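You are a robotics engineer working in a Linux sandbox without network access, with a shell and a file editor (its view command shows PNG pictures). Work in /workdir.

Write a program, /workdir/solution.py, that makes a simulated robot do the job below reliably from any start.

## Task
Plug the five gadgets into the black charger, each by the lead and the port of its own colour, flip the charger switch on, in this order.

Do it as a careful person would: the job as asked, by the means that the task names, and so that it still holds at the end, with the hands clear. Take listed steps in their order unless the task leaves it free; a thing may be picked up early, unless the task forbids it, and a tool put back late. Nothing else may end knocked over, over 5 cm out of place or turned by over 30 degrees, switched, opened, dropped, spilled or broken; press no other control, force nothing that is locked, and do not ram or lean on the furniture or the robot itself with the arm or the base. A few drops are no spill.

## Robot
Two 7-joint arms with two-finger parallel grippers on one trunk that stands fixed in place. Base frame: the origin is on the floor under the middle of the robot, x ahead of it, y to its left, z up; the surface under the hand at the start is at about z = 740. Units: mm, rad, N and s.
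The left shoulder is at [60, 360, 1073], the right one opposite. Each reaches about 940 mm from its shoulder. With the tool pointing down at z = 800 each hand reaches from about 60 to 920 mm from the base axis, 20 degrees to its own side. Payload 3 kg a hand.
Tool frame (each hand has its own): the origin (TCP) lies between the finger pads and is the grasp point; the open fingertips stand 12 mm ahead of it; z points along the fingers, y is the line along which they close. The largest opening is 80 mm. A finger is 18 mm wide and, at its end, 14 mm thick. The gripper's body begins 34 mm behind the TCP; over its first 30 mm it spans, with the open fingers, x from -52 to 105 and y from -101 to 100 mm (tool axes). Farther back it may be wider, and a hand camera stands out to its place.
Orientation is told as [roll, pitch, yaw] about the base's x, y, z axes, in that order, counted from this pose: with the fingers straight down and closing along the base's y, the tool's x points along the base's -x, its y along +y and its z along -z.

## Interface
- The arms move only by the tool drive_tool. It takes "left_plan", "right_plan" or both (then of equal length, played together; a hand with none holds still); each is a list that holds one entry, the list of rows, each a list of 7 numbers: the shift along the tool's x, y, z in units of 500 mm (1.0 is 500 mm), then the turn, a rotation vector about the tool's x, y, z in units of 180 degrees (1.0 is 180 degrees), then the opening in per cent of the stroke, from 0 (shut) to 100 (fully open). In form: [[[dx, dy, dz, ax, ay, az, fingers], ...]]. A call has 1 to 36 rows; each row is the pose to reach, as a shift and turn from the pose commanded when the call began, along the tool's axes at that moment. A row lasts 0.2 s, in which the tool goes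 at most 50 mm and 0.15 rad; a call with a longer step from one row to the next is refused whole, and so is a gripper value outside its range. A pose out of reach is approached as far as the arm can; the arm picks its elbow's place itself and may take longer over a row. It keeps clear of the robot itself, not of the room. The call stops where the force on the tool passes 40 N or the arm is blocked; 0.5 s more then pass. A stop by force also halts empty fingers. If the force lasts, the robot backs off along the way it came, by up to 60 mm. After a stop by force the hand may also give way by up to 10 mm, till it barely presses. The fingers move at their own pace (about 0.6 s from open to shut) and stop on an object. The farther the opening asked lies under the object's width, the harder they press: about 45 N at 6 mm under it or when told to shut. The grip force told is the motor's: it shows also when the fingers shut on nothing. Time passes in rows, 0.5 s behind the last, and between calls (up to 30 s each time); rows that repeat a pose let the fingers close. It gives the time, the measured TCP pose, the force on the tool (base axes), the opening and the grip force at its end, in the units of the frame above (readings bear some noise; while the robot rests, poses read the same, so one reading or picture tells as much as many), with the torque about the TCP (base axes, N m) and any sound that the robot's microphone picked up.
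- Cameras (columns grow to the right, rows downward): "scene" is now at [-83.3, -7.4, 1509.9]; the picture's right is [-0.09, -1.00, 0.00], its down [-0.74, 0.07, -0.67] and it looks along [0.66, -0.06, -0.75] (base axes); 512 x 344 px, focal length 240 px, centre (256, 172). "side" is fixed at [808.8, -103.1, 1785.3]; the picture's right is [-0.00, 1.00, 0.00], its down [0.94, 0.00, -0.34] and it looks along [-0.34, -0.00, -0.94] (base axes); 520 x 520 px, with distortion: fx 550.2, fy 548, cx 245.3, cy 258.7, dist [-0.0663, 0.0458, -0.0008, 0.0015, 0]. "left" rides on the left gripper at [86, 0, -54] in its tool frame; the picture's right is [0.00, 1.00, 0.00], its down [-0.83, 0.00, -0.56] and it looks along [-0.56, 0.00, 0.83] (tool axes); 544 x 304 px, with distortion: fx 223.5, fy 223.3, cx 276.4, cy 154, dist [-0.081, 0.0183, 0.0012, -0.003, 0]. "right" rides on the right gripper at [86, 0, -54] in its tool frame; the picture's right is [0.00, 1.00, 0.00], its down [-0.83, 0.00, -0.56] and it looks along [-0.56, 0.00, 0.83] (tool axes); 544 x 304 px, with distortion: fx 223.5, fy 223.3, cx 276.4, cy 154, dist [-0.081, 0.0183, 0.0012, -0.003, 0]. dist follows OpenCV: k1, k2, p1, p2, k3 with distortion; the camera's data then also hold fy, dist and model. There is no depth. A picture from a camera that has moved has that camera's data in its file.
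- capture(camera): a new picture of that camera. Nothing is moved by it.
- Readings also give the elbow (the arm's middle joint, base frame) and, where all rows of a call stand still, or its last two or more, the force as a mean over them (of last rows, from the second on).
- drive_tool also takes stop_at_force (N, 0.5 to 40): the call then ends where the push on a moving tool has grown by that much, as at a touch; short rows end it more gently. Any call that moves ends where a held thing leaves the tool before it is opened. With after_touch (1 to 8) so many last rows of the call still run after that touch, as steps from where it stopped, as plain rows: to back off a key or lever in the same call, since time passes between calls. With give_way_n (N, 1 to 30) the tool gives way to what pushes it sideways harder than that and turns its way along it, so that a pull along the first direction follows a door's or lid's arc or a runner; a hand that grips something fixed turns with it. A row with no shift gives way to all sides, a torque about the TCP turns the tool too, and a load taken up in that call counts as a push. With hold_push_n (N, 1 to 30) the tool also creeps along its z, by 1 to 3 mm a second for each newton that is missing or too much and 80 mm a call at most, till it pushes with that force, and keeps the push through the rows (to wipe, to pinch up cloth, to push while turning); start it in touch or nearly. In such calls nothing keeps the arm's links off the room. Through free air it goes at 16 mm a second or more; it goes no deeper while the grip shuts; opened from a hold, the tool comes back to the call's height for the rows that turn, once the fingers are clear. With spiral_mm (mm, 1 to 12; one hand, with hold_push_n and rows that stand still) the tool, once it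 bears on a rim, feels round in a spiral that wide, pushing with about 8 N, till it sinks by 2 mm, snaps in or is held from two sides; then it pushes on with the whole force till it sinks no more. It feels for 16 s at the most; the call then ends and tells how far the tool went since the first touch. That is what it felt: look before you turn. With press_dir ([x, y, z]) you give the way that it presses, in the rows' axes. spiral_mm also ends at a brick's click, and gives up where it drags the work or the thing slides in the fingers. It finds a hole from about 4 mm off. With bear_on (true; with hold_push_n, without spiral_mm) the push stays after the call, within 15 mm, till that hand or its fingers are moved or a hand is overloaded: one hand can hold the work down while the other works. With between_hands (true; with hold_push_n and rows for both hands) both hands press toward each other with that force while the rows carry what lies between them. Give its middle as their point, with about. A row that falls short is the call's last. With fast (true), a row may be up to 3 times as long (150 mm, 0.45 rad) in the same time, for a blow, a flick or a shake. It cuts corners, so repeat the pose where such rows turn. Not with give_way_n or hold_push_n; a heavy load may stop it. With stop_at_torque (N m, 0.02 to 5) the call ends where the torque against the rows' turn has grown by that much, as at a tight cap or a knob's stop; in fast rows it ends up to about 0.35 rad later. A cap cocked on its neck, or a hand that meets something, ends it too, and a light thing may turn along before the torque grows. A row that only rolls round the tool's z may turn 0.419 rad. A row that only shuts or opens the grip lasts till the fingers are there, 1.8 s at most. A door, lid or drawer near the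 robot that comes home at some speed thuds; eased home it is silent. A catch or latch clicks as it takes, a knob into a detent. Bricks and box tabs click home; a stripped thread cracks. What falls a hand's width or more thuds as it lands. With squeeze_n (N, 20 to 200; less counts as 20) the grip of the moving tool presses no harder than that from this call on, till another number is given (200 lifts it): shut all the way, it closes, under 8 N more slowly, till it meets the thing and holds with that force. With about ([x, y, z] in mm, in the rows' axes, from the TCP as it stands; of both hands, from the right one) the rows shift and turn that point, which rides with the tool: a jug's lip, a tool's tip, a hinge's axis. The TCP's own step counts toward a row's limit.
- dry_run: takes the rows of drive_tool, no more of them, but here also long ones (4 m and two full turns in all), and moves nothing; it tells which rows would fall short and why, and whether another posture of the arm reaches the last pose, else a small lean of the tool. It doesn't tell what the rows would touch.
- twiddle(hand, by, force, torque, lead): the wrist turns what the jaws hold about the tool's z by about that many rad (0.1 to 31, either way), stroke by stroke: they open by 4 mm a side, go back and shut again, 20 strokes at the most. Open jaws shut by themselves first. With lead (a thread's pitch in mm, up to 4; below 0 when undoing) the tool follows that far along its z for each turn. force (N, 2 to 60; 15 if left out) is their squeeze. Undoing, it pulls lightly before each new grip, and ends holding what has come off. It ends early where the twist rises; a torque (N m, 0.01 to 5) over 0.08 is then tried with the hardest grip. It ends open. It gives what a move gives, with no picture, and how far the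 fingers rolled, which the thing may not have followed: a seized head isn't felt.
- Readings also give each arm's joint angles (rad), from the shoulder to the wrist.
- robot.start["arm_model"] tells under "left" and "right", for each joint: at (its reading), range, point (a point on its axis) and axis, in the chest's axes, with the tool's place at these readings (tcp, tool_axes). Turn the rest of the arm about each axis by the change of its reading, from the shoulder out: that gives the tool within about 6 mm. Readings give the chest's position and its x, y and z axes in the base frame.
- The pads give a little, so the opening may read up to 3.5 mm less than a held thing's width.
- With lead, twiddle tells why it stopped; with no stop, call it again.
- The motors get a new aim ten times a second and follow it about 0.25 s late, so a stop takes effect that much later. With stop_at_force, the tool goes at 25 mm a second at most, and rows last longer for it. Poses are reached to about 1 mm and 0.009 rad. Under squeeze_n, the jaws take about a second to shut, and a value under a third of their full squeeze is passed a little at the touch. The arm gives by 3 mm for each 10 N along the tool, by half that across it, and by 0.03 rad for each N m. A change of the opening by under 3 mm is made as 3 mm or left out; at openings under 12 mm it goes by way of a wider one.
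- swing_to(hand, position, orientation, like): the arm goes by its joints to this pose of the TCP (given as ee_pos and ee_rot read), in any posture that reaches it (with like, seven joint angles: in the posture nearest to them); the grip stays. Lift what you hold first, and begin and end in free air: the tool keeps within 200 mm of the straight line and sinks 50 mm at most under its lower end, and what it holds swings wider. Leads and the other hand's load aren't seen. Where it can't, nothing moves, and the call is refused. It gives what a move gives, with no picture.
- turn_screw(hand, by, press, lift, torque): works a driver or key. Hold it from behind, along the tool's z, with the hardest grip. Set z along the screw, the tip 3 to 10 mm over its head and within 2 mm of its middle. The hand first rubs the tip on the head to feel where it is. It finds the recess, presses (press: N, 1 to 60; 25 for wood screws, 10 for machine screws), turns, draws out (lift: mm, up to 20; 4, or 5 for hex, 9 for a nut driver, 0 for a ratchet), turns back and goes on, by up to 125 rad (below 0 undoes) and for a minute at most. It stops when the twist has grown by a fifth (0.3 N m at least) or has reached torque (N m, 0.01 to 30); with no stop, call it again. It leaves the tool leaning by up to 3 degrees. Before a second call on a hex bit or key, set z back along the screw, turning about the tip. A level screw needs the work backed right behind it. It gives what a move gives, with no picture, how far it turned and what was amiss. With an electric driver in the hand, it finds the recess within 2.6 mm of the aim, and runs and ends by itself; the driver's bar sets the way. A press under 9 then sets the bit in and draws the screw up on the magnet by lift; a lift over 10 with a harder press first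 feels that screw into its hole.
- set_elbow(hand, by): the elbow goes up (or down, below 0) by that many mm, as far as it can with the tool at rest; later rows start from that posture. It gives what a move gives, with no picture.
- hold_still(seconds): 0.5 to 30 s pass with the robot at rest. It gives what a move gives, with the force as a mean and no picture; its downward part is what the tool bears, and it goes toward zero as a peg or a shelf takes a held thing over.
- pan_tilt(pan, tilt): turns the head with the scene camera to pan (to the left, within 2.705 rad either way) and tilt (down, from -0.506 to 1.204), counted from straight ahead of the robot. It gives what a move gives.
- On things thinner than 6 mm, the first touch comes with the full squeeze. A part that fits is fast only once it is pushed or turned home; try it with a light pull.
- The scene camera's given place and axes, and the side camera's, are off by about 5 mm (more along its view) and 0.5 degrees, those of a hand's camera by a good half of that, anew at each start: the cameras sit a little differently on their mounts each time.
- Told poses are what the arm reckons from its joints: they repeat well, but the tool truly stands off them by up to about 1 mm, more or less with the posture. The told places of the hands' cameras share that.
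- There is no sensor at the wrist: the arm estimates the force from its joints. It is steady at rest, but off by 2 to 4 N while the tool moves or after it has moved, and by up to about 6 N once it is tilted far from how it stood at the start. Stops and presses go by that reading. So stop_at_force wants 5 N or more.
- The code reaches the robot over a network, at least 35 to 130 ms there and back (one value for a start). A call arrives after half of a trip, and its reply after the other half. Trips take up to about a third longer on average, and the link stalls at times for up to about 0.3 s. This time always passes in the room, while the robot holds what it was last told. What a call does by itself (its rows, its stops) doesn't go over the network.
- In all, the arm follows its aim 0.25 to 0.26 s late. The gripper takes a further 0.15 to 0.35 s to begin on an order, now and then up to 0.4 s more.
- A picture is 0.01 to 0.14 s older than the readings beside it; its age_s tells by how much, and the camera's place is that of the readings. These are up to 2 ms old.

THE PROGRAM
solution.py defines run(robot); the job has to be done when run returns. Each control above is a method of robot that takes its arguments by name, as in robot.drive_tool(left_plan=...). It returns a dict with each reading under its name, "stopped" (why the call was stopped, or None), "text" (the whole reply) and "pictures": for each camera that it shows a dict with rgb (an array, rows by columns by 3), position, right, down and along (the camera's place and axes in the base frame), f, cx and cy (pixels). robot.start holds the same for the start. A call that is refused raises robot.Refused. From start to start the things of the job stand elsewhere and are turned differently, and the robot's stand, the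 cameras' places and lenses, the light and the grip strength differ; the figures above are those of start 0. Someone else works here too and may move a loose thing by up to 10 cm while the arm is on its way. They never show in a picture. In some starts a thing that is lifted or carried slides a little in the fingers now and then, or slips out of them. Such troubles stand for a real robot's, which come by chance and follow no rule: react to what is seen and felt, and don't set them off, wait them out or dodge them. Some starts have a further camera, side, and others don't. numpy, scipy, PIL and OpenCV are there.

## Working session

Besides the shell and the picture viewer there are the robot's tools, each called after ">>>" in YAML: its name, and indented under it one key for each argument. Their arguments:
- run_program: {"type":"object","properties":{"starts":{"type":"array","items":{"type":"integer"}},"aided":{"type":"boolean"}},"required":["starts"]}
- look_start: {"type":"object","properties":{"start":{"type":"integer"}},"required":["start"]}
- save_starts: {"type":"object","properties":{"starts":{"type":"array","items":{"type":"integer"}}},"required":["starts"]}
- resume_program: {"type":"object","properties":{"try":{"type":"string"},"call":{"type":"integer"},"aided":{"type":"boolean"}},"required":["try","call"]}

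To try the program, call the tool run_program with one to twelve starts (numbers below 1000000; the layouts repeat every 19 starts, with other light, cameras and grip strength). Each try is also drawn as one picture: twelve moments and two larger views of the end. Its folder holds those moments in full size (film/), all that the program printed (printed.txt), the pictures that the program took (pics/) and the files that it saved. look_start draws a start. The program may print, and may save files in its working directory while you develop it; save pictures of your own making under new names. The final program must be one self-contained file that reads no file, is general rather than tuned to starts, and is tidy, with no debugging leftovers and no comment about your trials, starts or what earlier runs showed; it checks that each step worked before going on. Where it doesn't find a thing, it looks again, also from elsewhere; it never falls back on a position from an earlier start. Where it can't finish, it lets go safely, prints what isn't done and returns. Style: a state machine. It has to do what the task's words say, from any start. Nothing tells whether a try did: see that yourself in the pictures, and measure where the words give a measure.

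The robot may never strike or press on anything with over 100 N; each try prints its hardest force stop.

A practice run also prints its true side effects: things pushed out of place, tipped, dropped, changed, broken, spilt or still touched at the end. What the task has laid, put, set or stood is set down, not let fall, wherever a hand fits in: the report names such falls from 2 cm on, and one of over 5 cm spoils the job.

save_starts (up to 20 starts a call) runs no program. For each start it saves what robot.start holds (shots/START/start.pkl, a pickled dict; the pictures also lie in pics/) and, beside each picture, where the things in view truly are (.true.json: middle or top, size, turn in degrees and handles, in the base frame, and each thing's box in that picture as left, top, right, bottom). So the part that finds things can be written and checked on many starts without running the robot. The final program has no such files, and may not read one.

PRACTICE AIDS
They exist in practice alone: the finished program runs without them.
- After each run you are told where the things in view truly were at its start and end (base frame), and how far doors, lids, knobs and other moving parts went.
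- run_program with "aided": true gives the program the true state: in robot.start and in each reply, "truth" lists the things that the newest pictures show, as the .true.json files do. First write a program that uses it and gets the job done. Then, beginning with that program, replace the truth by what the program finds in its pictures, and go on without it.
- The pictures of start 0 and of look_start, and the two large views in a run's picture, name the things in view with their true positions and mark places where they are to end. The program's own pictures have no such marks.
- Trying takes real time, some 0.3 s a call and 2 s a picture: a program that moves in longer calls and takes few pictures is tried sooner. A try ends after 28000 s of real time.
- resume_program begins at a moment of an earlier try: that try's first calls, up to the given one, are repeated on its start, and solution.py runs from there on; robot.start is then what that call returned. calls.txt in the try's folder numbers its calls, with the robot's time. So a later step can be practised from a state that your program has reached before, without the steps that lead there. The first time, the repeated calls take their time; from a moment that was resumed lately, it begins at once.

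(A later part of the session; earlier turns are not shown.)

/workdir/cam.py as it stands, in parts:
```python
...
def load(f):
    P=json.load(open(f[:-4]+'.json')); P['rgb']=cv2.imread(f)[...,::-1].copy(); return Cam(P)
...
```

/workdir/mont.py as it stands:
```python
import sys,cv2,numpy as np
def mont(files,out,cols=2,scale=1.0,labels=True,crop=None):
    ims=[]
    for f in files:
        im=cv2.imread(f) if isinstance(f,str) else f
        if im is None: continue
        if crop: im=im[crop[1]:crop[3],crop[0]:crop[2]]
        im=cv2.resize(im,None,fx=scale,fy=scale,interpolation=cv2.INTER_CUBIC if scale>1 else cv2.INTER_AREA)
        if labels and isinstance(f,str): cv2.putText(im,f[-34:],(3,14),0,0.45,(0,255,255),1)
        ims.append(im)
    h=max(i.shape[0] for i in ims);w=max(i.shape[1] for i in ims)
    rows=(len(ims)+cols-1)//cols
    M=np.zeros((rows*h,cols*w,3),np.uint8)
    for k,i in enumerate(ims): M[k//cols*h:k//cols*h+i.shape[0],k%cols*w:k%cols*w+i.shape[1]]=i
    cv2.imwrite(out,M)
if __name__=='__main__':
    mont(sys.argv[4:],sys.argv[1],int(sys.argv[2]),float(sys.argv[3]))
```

View /workdir/v/a.png

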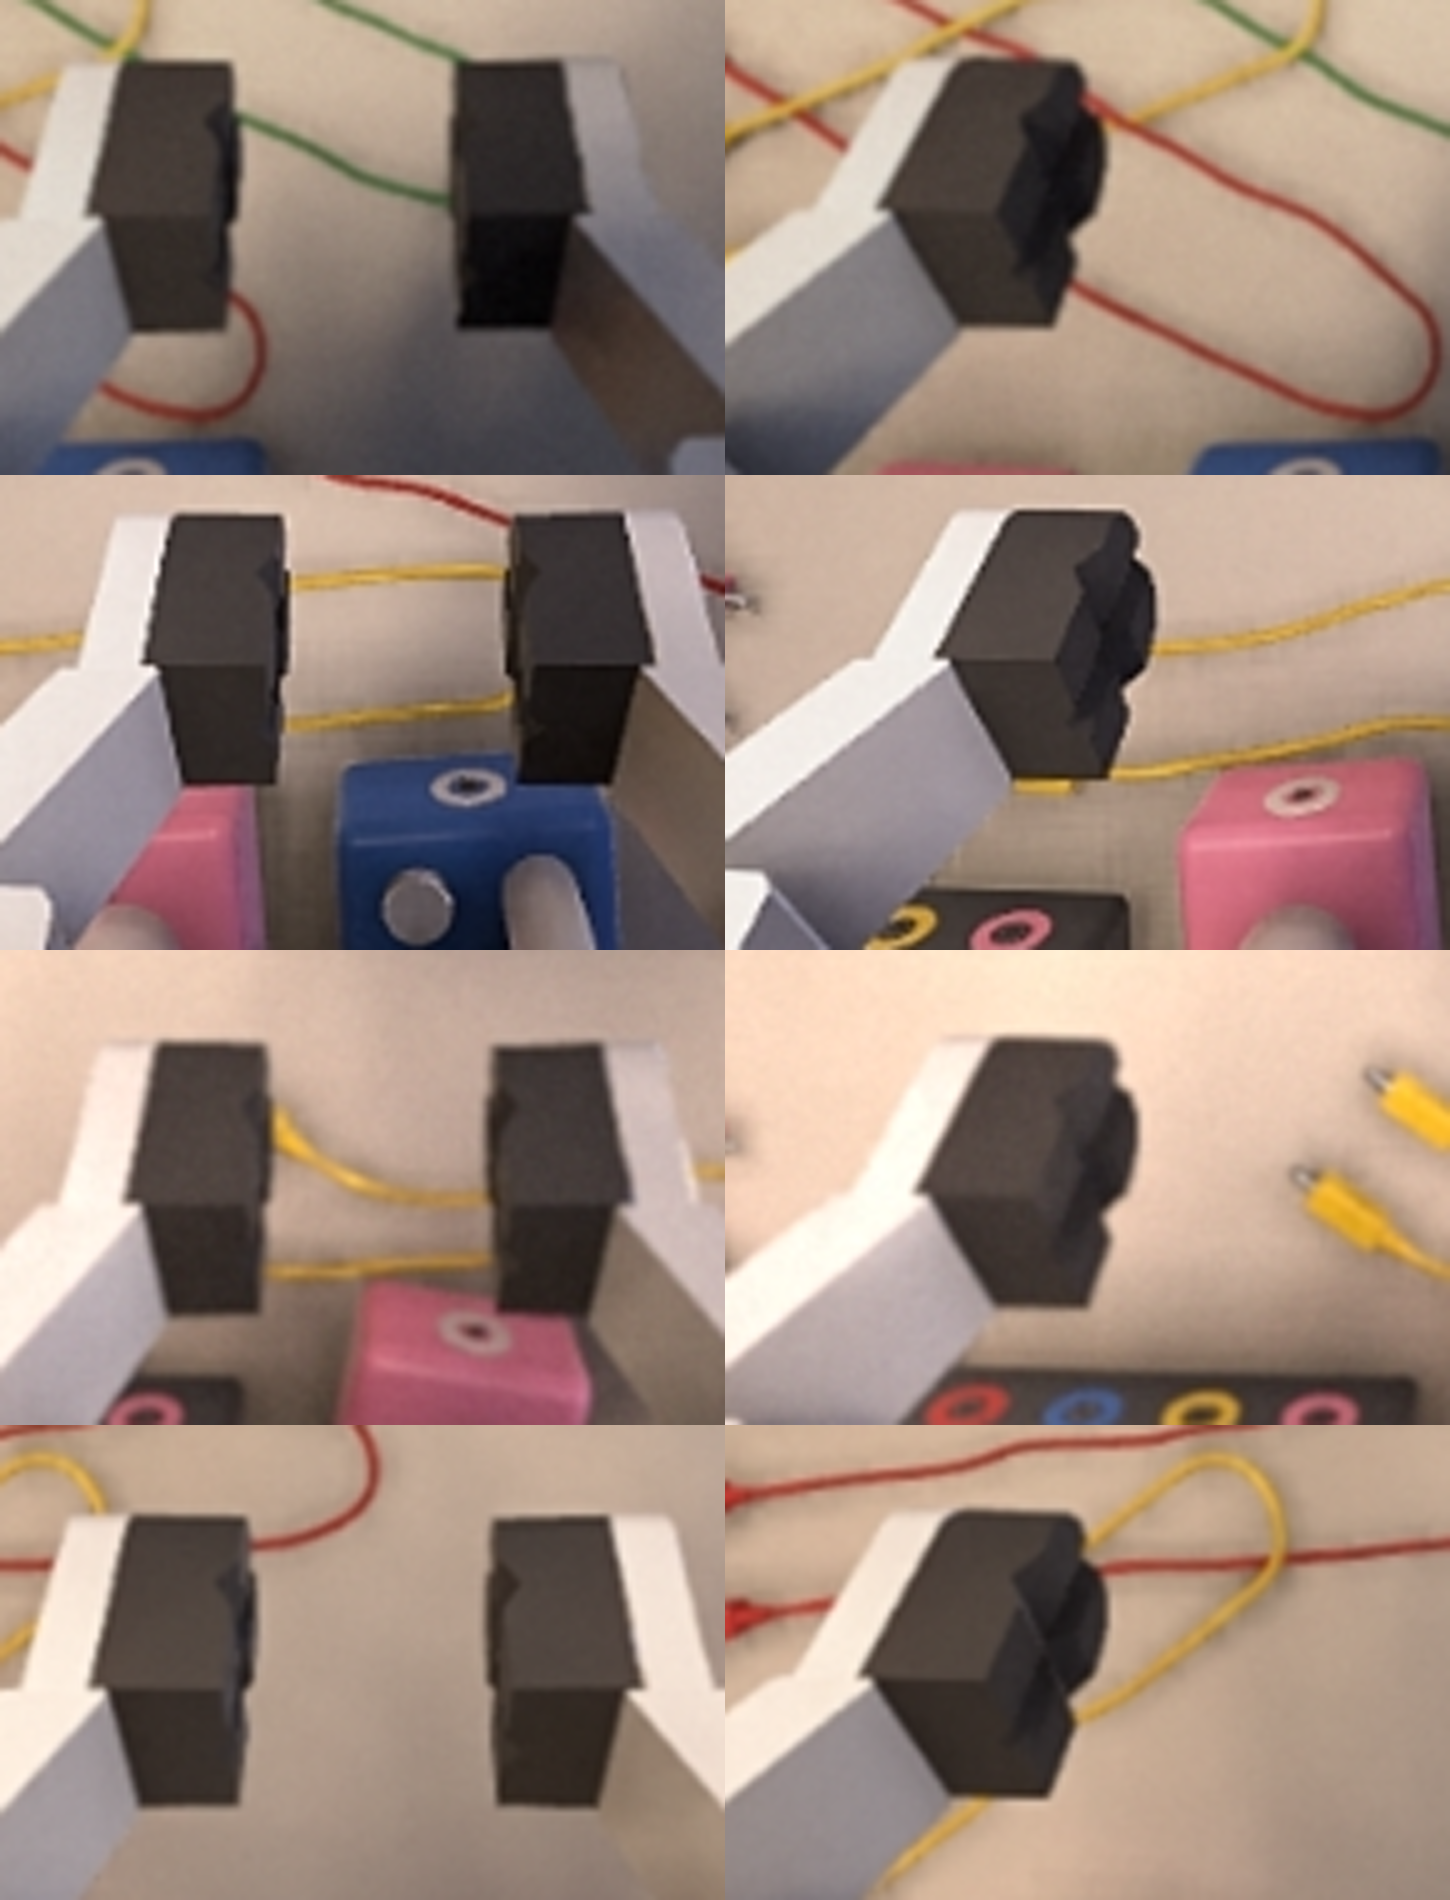

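```bash
mkdir -p /workdir/src; cd /workdir; cat > src/a_head.py <<'E'
"""Plug five gadgets into a charger, each by the lead of its colour, then switch it on.

The program is a state machine (class Job):

    SURVEY -> ARRANGE -> PLUG -> INSPECT -> SWITCH -> CONFIRM -> done

Everything is located with the hand cameras, by fitting models of the things to colour
maps. Each gadget is first backed against the batten, which takes the push of its plug.
Plugs are held from behind, with the hand leaning so that it clears the tall gadgets.

Units are mm, N and degrees. Each thing has a frame on the table: for a gadget or the
charger it lies under the port, with u pointing into the port, v to the left and z up; for
a plug it lies under the middle of the body, with u pointing along the pin.
"""
import itertools
from dataclasses import dataclass, field, replace
from functools import cached_property

import cv2
import numpy as np
from scipy.optimize import least_squares
from scipy.spatial.transform import Rotation

HANDS = ("left", "right")
COLOURS = ("red", "pink", "yellow", "green", "blue")
UP = np.array([0.0, 0.0, 1.0])

E
cat > src/b_geom.py <<'E'

# --------------------------------------------------------------------------- geometry

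def heading(yaw):
    return np.array([np.cos(np.radians(yaw)), np.sin(np.radians(yaw)), 0.0])


def wrap(angle):
    return (angle + 180.0) % 360.0 - 180.0


def ramp(x, zero, one):
    return np.clip((x - zero) / (one - zero), 0.0, 1.0)


def box(u0, u1, v0, v1, z0, z1):
    return np.array(list(itertools.product((u0, u1), (v0, v1), (z0, z1))), float)


def rounded(u0, u1, v0, v1, z0, z1, radius):
    """Corners of a box whose edges are bevelled like a rounding of this radius."""
    cut = 0.586 * radius
    limits = np.array([[u0, u1], [v0, v1], [z0, z1]], float)
    return np.vstack([box(*(limits + np.outer(np.arange(3) != axis, [cut, -cut])).ravel())
                      for axis in range(3)])


@dataclass(frozen=True)
class Frame:
    """An upright frame on the table."""
    x: float
    y: float
    z: float
    yaw: float

    @classmethod
    def at(cls, point, yaw):
        return cls(*map(float, point), float(yaw))

    @cached_property
    def origin(self):
        return np.array([self.x, self.y, self.z])

    @cached_property
    def axes(self):
        return np.column_stack([heading(self.yaw), heading(self.yaw + 90), UP])

    def to_base(self, points):
        return np.asarray(points, float) @ self.axes.T + self.origin

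    def to_local(self, points):
        return (np.asarray(points, float) - self.origin) @ self.axes

    def shifted(self, du=0.0, dv=0.0, turn=0.0):
        return Frame.at(self.to_base([du, dv, 0.0]), self.yaw + turn)

    def distance(self, other):
        return float(np.hypot(self.x - other.x, self.y - other.y))

E
cat > src/d_view.py <<'E'

# --------------------------------------------------------------------------- pictures

# Hue window and the saturations at which a pixel counts as none and as all of the colour.
PAINT = {
    "red": (-9, 8, 0.20, 0.55),
    "pink": (-62, -8, 0.09, 0.32),
    "yellow": (39, 85, 0.22, 0.60),
    "green": (98, 168, 0.14, 0.42),
    "blue": (208, 233, 0.33, 0.55),
    "orange": (17, 30, 0.50, 0.68),
    "wood": (23, 38, 0.20, 0.34),
}


class Camera:
    """Lens, colour cast and mounting error of one camera."""
    MARGIN = np.array([24, 12])

    def __init__(self, picture):
        lens = np.array([[picture["f"], 0, picture["cx"]],
                         [0, picture.get("fy", picture["f"]), picture["cy"]], [0, 0, 1]], float)
        ideal = lens.copy()
        ideal[:2, 2] += self.MARGIN
        size = np.array(picture["rgb"].shape[1::-1])
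        self.focal, self.centre = np.diag(ideal)[:2], ideal[:2, 2]
        self.maps = cv2.initUndistortRectifyMap(
            lens, np.array(picture.get("dist", np.zeros(5)), float), None, ideal,
            tuple(map(int, size + 2 * self.MARGIN)), cv2.CV_32FC1)
        self.inside = np.all([(m > 1) & (m < n - 2) for m, n in zip(self.maps, size)], axis=0)
        self.mount = np.zeros(6)
        pixels = picture["rgb"].reshape(-1, 3).astype(np.float32)
        top = pixels.max(axis=1)
        grey = pixels[(pixels.min(axis=1) > 0.7 * top) & (top > 60) & (top < 245)]
        self.cast = (np.median(grey / grey.mean(axis=1, keepdims=True), axis=0)
                     if len(grey) > 500 else np.ones(3, np.float32))


class View:
    """An undistorted, white-balanced picture, and where it was taken from."""

    def __init__(self, camera, picture, tool=None, opening=None):
        self.camera, self.tool, self.opening = camera, tool, opening
        self.rgb = cv2.remap(picture["rgb"].astype(np.float32), *camera.maps,
                             cv2.INTER_CUBIC).clip(0, 255) / camera.cast
        axes = np.column_stack([picture["right"], picture["down"], picture["along"]])
        self.told = np.array(picture["position"], float), Rotation.from_matrix(axes).as_matrix()
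        self.remount(camera.mount)

    def remount(self, mount):
        origin, axes = self.told
        self.origin = origin + axes @ mount[:3]
        self.axes = axes @ Rotation.from_rotvec(mount[3:], degrees=True).as_matrix()

    def from_tool(self, points):
        return np.asarray(points, float) @ self.tool[1].T + self.tool[0]

    def depth(self, points):
        return (np.asarray(points) - self.origin) @ self.axes[:, 2]

    def project(self, points):
        local = (np.asarray(points) - self.origin) @ self.axes
        return (local[..., :2] / np.maximum(local[..., 2:], 3.0) * self.camera.focal
                + self.camera.centre)

    def hit(self, pixels, point, normal=UP):
        """Where the rays through the pixels meet a plane."""
        flat = (np.asarray(pixels, float) - self.camera.centre) / self.camera.focal
        rays = flat @ self.axes[:, :2].T + self.axes[:, 2]
        return self.origin + rays * (((point - self.origin) @ normal) / (rays @ normal))[..., None]

    def sample(self, image, points):
        """Values of a map of this view at points in space; zero outside the picture."""
        points = np.asarray(points)
        pixels = self.project(points).astype(np.float32)
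        pixels[self.depth(points) < 5] = -9
        values = cv2.remap(image.astype(np.float32, copy=False),
                           pixels.reshape(-1, pixels.shape[-2], 2), None, cv2.INTER_LINEAR)
        return values.reshape(points.shape[:-1] + image.shape[2:])

    def outline(self, corners):
        return cv2.convexHull(self.project(corners).astype(np.float32))[:, 0]

    def cover(self, solids, grow=0):
        """Mask of the pixels that convex solids cover."""
        mask = np.zeros(self.rgb.shape[:2], np.uint8)
        for corners in solids:
            if self.depth(corners).max() > 5:
                cv2.fillConvexPoly(mask, self.outline(corners).clip(-9e3, 9e3).round()
                                   .astype(np.int32), 1)
        return cv2.dilate(mask, np.ones((2 * grow + 1,) * 2, np.uint8)) > 0

    @cached_property
    def clear(self):
        """Mask of the pixels that show the room rather than the hand's own fingers."""
        if self.tool is None:
            return self.camera.inside
        fingers = [self.from_tool(corners) for corners in finger_solids(self.opening)]
        return self.camera.inside & ~self.cover(fingers, grow=1)

    @cached_property
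    def paint(self):
        """For each colour, how much of each pixel it fills."""
        hue, saturation, value = cv2.split(
            cv2.cvtColor(cv2.GaussianBlur(self.rgb, (0, 0), 0.6), cv2.COLOR_RGB2HSV))
        hue = (hue + 90) % 360 - 90
        lit = ramp(value, 18, 32)
        return {name: (ramp(hue, low - 2, low + 2) * ramp(hue, high + 2, high - 2)
                       * ramp(saturation, none, full) * lit).astype(np.float32)
                for name, (low, high, none, full) in PAINT.items()}

    def foreign(self, colour):
        """Mask of the pixels on or next to a lead or gadget of another colour."""
        others = np.max([self.paint[c] for c in COLOURS if c != colour], axis=0)
        solid = cv2.morphologyEx((others > 0.6).astype(np.uint8), cv2.MORPH_OPEN, np.ones((2, 2)))
        return (cv2.dilate(solid, np.ones((3, 3))) > 0) & (self.paint[colour] < 0.7)


def strongest_rise(profiles, steps):
    """Place and steepness of the strongest rise in each row of profiles."""
    slope = np.gradient(cv2.GaussianBlur(profiles, (9, 1), 1.2), axis=1)
    rows, peak = np.arange(len(slope)), slope[:, 1:-1].argmax(axis=1) + 1
    before, top, after = (slope[rows, peak + k] for k in (-1, 0, 1))
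    shift = np.clip(0.5 * (after - before) / np.maximum(2 * top - before - after, 1e-6), -1, 1)
    return steps[peak] + shift * (steps[1] - steps[0]), top


def pad_edges(view):
    """Points on the edges of the dark finger pads, and steps that lead off the pads."""
    half, (front, rear, depth, wide) = view.opening / 2, PAD
    points, outward = [], []
    for side, share in itertools.product((-1, 1), np.linspace(0.25, 0.8, 6)):
        y = side * (half + share * depth)
        points += [(wide, y, front), (-wide, y, rear),
                   (wide, side * (half + depth), rear + share * (front - rear))]
        outward += [(0.5, 0, 0.85), (-0.5, 0, -0.85), (0, side, 0)]
    return view.from_tool(points), np.array(outward) @ view.tool[1].T


def find_pads(view):
    """Pixels at which the pads' edges are seen, and the edges' normals in the picture."""
    points, outward = pad_edges(view)
    grey = np.sqrt(view.rgb.mean(axis=2))
    across = np.tile(np.array([[0, 1, 0], [0, 1, 0], [0, 0, 1]]), (len(points) // 3, 1))
    pixels = view.project(points)
    along = view.project(points + across @ view.tool[1].T) - pixels
    normals = along[:, ::-1] * [1, -1] / np.linalg.norm(along, axis=1, keepdims=True)
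    normals *= np.sign(np.sum(normals * (view.project(points + outward) - pixels), axis=1))[:, None]

    def profiles(centres, steps):
        at = (centres[:, None] + normals[:, None] * steps[:, None]).astype(np.float32)
        return cv2.remap(grey, at, None, cv2.INTER_LINEAR)

    shifts = np.array(list(itertools.product(range(-22, 23), repeat=2)))
    contrast = [np.diff(profiles(pixels + shift, np.array([-2.0, 2.0]))).clip(-3, 3).sum()
                for shift in shifts]
    pixels = pixels + shifts[np.argmax(contrast)]
    steps = np.arange(-6, 6.1, 0.5)
    offset, steepness = strongest_rise(profiles(pixels, steps), steps)
    return pixels + normals * offset[:, None], normals, steepness > 0.15


def calibrate(views):
    """Find how a hand camera truly sits from where it sees its own pads. True if it fits."""
    found = [(view, pad_edges(view)[0], *find_pads(view)) for view in views]

    def misfit(guess):
        errors = []
        for view, points, pixels, normals, good in found:
            view.remount(guess[:6])
            errors.append((np.sum((pixels - view.project(points)) * normals, axis=1)
                           - guess[6])[good])
        return np.concatenate(errors)

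    spread = np.array([3, 3, 3, 0.06, 0.06, 0.15, 1.0])
    fit = least_squares(lambda guess: np.r_[misfit(guess), 0.5 * guess / spread], np.zeros(7),
                        loss="soft_l1", f_scale=0.5)
    good = np.mean(np.abs(misfit(fit.x)) < 1.0) > 0.7
    if good:
        views[0].camera.mount = fit.x[:6]
    for view in views:
        view.remount(view.camera.mount)
    return good


def fit_ring(view, centre, yaw, signal, search=8.0):
    """Centre of the port ring near a point of an upright face, or None if none shows there.

    The signal is a map of the view in which the ring is brighter than the face.
    """
    normal, side = heading(yaw), heading(yaw + 90)
    sight = centre - view.origin
    if sight @ normal < 0.3 * np.linalg.norm(sight) or view.depth(centre) < 20:
        return None
    inner, outer = RING
    reach = np.arange(-search - 16, search + 16.1, 0.5)
    plane = centre + reach[None, :, None] * side + reach[:, None, None] * UP
    radius = np.hypot(*np.meshgrid(*[np.arange(-16, 16.1, 0.5)] * 2))
    pattern = ramp(radius, inner - 1, inner + 1) * ramp(radius, outer + 1, outer - 1)
    match = cv2.matchTemplate(view.sample(signal, plane), pattern.astype(np.float32),
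                              cv2.TM_CCOEFF_NORMED)
    _, likeness, _, (column, row) = cv2.minMaxLoc(match)
    if likeness < 0.45:
        return None
    centre = plane[row + 32, column + 32]
    angles = np.linspace(0, 2 * np.pi, 40, endpoint=False)
    spokes = np.column_stack([np.cos(angles), np.sin(angles)])
    steps = np.arange(-2.5, 2.6, 0.25)
    for _ in range(2):
        rows, offsets, strengths = [], [], []
        for edge, sense in ((inner, 1), (outer, -1)):
            line = centre + (spokes @ [side, UP])[:, None] * (edge + steps)[:, None]
            offset, strength = strongest_rise(sense * view.sample(signal, line), steps)
            rows.append(np.column_stack([spokes, np.tile([sense > 0, sense < 0], (40, 1))]))
            offsets.append(offset)
            strengths.append(strength / max(np.percentile(strength, 70), 1e-6)
                             * (view.sample(view.clear, line).min(axis=1) > 0.5))
        rows, offsets = np.vstack(rows), np.concatenate(offsets)
        strong = np.concatenate(strengths) > 0.4
        weight = strong * 1.0
        for _ in range(5):
            shift = np.linalg.lstsq(rows * weight[:, None], offsets * weight, rcond=None)[0]
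            error = rows @ shift - offsets
            weight = strong / np.hypot(1, error / 0.3) ** 2
        centre = centre + shift[:2] @ [side, UP]
    on_circle = np.mean(strong & (np.abs(error) < 0.7))
    return centre if on_circle > 0.5 and abs(shift[3]) < 1.5 else None

E
cat > src/c_shapes.py <<'E'

# --------------------------------------------------------------------------- shapes

PORT_HEIGHT = 30.0
RING = (6.1, 12.0)                   # inner and outer radius of a port's ring
PAD = (12.0, -5.0, 8.4, 8.75)        # a pad's front, rear, depth and half width


def finger_solids(opening):
    solids = []
    for side in (-1, 1):
        def slab(half, near, far, z):
            return box(-half, half, side * (opening / 2 + near), side * (opening / 2 + far), z, z)
        solids += [np.vstack([slab(9, 0, 13, 12.5), slab(9, 0, 15, -6)]),
                   np.vstack([slab(9, 7, 17, -5), slab(11, 17, 28, -34)])]
    return solids

E
cat > build.sh <<'E'
#!/bin/bash
# build.sh [dev]: concatenate the parts
cd /workdir; cat src/[a-y]_*.py > core.py
if [ "$1" = final ]; then cp core.py solution.py; elif [ -n "$1" ]; then cat core.py $1 > solution.py; fi
E
chmod +x build.sh; ./build.sh; cat > dev.py <<'E'
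import pickle,glob,numpy as np,cv2,json
from scipy.spatial.transform import Rotation as Rot
import core; from core import *
from mont import mont
R0=np.diag([-1.,1,-1])
def mkview(cam,P,h):
    r=P['read']; return View(cam,P,(np.array(r[h+'_ee_pos']),Rot.from_euler('xyz',r[h+'_ee_rot']).as_matrix()@R0),r[h+'_grip_width'])
def startviews(s):
    S=pickle.load(open(f'shots/{s}/start.pkl','rb')); out={}
    for h,P in S['pictures'].items():
        c=Camera(P); out[h]=mkview(c,dict(P,read=S),h) if h in HANDS else View(c,P)
    return out
def survey(s):
    sv=startviews(s); V={}
    for h,ks in(('left',range(1,9)),('right',range(9,17))):
        V[h]=[mkview(sv[h].camera,pickle.load(open(f'runs/008_start{s}/{k}.pkl','rb')),h) for k in ks]+[sv[h]]
    return V
def bgr(v): return (v.rgb*v.camera.cast).clip(0,255).astype(np.uint8)[...,::-1].copy()
def truth(s):
    T={}
    for f in glob.glob(f'shots/{s}/pics/*.true.json'):
        for t in json.load(open(f))['things']: T[t['name'],tuple(t['centre'])]=t
    return list(T.values())
np.set_printoptions(precision=2,suppress=True,linewidth=170)
E
cat > t1.py <<'E'
from dev import *
import time
data=[]
for s in (3,7,28,31):
    V=survey(s); sw=[t for t in truth(s) if 'switch' in t['name']][0]['centre']
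    for h in HANDS:
        t=time.time(); ok=calibrate(V[h][:3]); m=V[h][0].camera.mount
        for v in V[h]: v.remount(m)
        obs=[]
        for k,c in enumerate(('green','red','blue','yellow','pink')):
            X=np.array([sw[0]-42,sw[1]+70+(k-2)*37,770.])
            for v in V[h]:
                r=fit_ring(v,X,0,v.rgb.max(2))
                if r is not None: obs.append((v,k,v.project(r),r-X))
        E=np.array([o[3] for o in obs])
        print(s,h,ok,m,len(obs),'ring mean',E.mean(0),'sd',E.std(0),[round(float(np.mean([o[3][1] for o in obs if o[1]==k] or [0])),1) for k in range(5)],round(time.time()-t,2))
        F=[]
        for v in V[h][:3]:
            v.remount(np.zeros(6)); F.append((v,*find_pads(v)))
        data.append((F,obs,sw))
# joint adjustment
def res(x,show=False):
    front,rear,depth,wide,u,vv,z,sp=x[:8]; core.PAD=(front,rear,depth,wide); out=[[(wide-8.75)*20]]
    for i,(F,obs,sw) in enumerate(data):
        m=x[8+7*i:15+7*i]; out.append(m/np.array([3,3,3,.3,.3,.3,1])*.5); a=[];b=[]
        for v,px,n,g in F:
            v.remount(m[:6]); a.append((np.sum((px-v.project(pad_edges(v)[0]))*n,1)-m[6])[g])
        for v,k,px,_ in obs:
            v.remount(m[:6]); b.append(v.project(np.array([sw[0]-u,sw[1]+vv+(k-2)*sp,z]))-px)
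        out+=a+b
        if show: print(m,np.std(np.concatenate(a)).round(2),np.std(b).round(2))
    return np.concatenate(out)
x=least_squares(res,np.r_[12,-5,8.4,8.75,42,70,770,37,np.zeros(56)],loss='soft_l1',f_scale=.5).x
res(x,True); print(x[:8])
E
python3 t1.py
```

```text
Traceback (most recent call last):
  File "/workdir/t1.py", line 5, in <module>
    V=survey(s); sw=[t for t in truth(s) if 'switch' in t['name']][0]['centre']
  File "/workdir/dev.py", line 16, in survey
    V[h]=[mkview(sv[h].camera,pickle.load(open(f'runs/008_start{s}/{k}.pkl','rb')),h) for k in ks]+[sv[h]]
          ~~~~~~^^^^^^^^^^^^^^^^^^^^^^^^^^^^^^^^^^^^^^^^^^^^^^^^^^^^^^^^^^^^^^^^^^^^^
  File "/workdir/dev.py", line 7, in mkview
    r=P['read']; return View(cam,P,(np.array(r[h+'_ee_pos']),Rot.from_euler('xyz',r[h+'_ee_rot']).as_matrix()@R0),r[h+'_grip_width'])
                                             ~^^^^^^^^^^^^^
KeyError: 'left_ee_pos'
```

```bash
cd /workdir && ls && cat build.sh && wc -l src/* && cat src/a_head.py src/b_geom.py src/c_shapes.py
```

```text
build.sh
cam.py
col.py
core.py
dev.py
lib0.py
m1.py
m2.py
mont.py
pics
runs
shots
show.py
solution.py
src
start0
t1.py
v
#!/bin/bash
# build.sh [dev]: concatenate the parts
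cd /workdir; cat src/[a-y]_*.py > core.py
if [ "$1" = final ]; then cp core.py solution.py; elif [ -n "$1" ]; then cat core.py $1 > solution.py; fi
   27 src/a_head.py
   59 src/b_geom.py
   17 src/c_shapes.py
  228 src/d_view.py
  331 total
"""Plug five gadgets into a charger, each by the lead of its colour, then switch it on.

The program is a state machine (class Job):

    SURVEY -> ARRANGE -> PLUG -> INSPECT -> SWITCH -> CONFIRM -> done

Everything is located with the hand cameras, by fitting models of the things to colour
maps. Each gadget is first backed against the batten, which takes the push of its plug.
Plugs are held from behind, with the hand leaning so that it clears the tall gadgets.

Units are mm, N and degrees. Each thing has a frame on the table: for a gadget or the
charger it lies under the port, with u pointing into the port, v to the left and z up; for
a plug it lies under the middle of the body, with u pointing along the pin.
"""
import itertools
from dataclasses import dataclass, field, replace
from functools import cached_property

import cv2
import numpy as np
from scipy.optimize import least_squares
from scipy.spatial.transform import Rotation

HANDS = ("left", "right")
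COLOURS = ("red", "pink", "yellow", "green", "blue")
UP = np.array([0.0, 0.0, 1.0])


# --------------------------------------------------------------------------- geometry

def heading(yaw):
    return np.array([np.cos(np.radians(yaw)), np.sin(np.radians(yaw)), 0.0])


def wrap(angle):
    return (angle + 180.0) % 360.0 - 180.0


def ramp(x, zero, one):
    return np.clip((x - zero) / (one - zero), 0.0, 1.0)


def box(u0, u1, v0, v1, z0, z1):
    return np.array(list(itertools.product((u0, u1), (v0, v1), (z0, z1))), float)


def rounded(u0, u1, v0, v1, z0, z1, radius):
    """Corners of a box whose edges are bevelled like a rounding of this radius."""
    cut = 0.586 * radius
    limits = np.array([[u0, u1], [v0, v1], [z0, z1]], float)
    return np.vstack([box(*(limits + np.outer(np.arange(3) != axis, [cut, -cut])).ravel())
                      for axis in range(3)])


@dataclass(frozen=True)
class Frame:
    """An upright frame on the table."""
    x: float
    y: float
    z: float
    yaw: float

    @classmethod
    def at(cls, point, yaw):
        return cls(*map(float, point), float(yaw))

    @cached_property
    def origin(self):
        return np.array([self.x, self.y, self.z])

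    @cached_property
    def axes(self):
        return np.column_stack([heading(self.yaw), heading(self.yaw + 90), UP])

    def to_base(self, points):
        return np.asarray(points, float) @ self.axes.T + self.origin

    def to_local(self, points):
        return (np.asarray(points, float) - self.origin) @ self.axes

    def shifted(self, du=0.0, dv=0.0, turn=0.0):
        return Frame.at(self.to_base([du, dv, 0.0]), self.yaw + turn)

    def distance(self, other):
        return float(np.hypot(self.x - other.x, self.y - other.y))


# --------------------------------------------------------------------------- shapes

PORT_HEIGHT = 30.0
RING = (6.1, 12.0)                   # inner and outer radius of a port's ring
PAD = (12.0, -5.0, 8.4, 8.75)        # a pad's front, rear, depth and half width


def finger_solids(opening):
    solids = []
    for side in (-1, 1):
        def slab(half, near, far, z):
            return box(-half, half, side * (opening / 2 + near), side * (opening / 2 + far), z, z)
        solids += [np.vstack([slab(9, 0, 13, 12.5), slab(9, 0, 15, -6)]),
                   np.vstack([slab(9, 7, 17, -5), slab(11, 17, 28, -34)])]
    return solids
```

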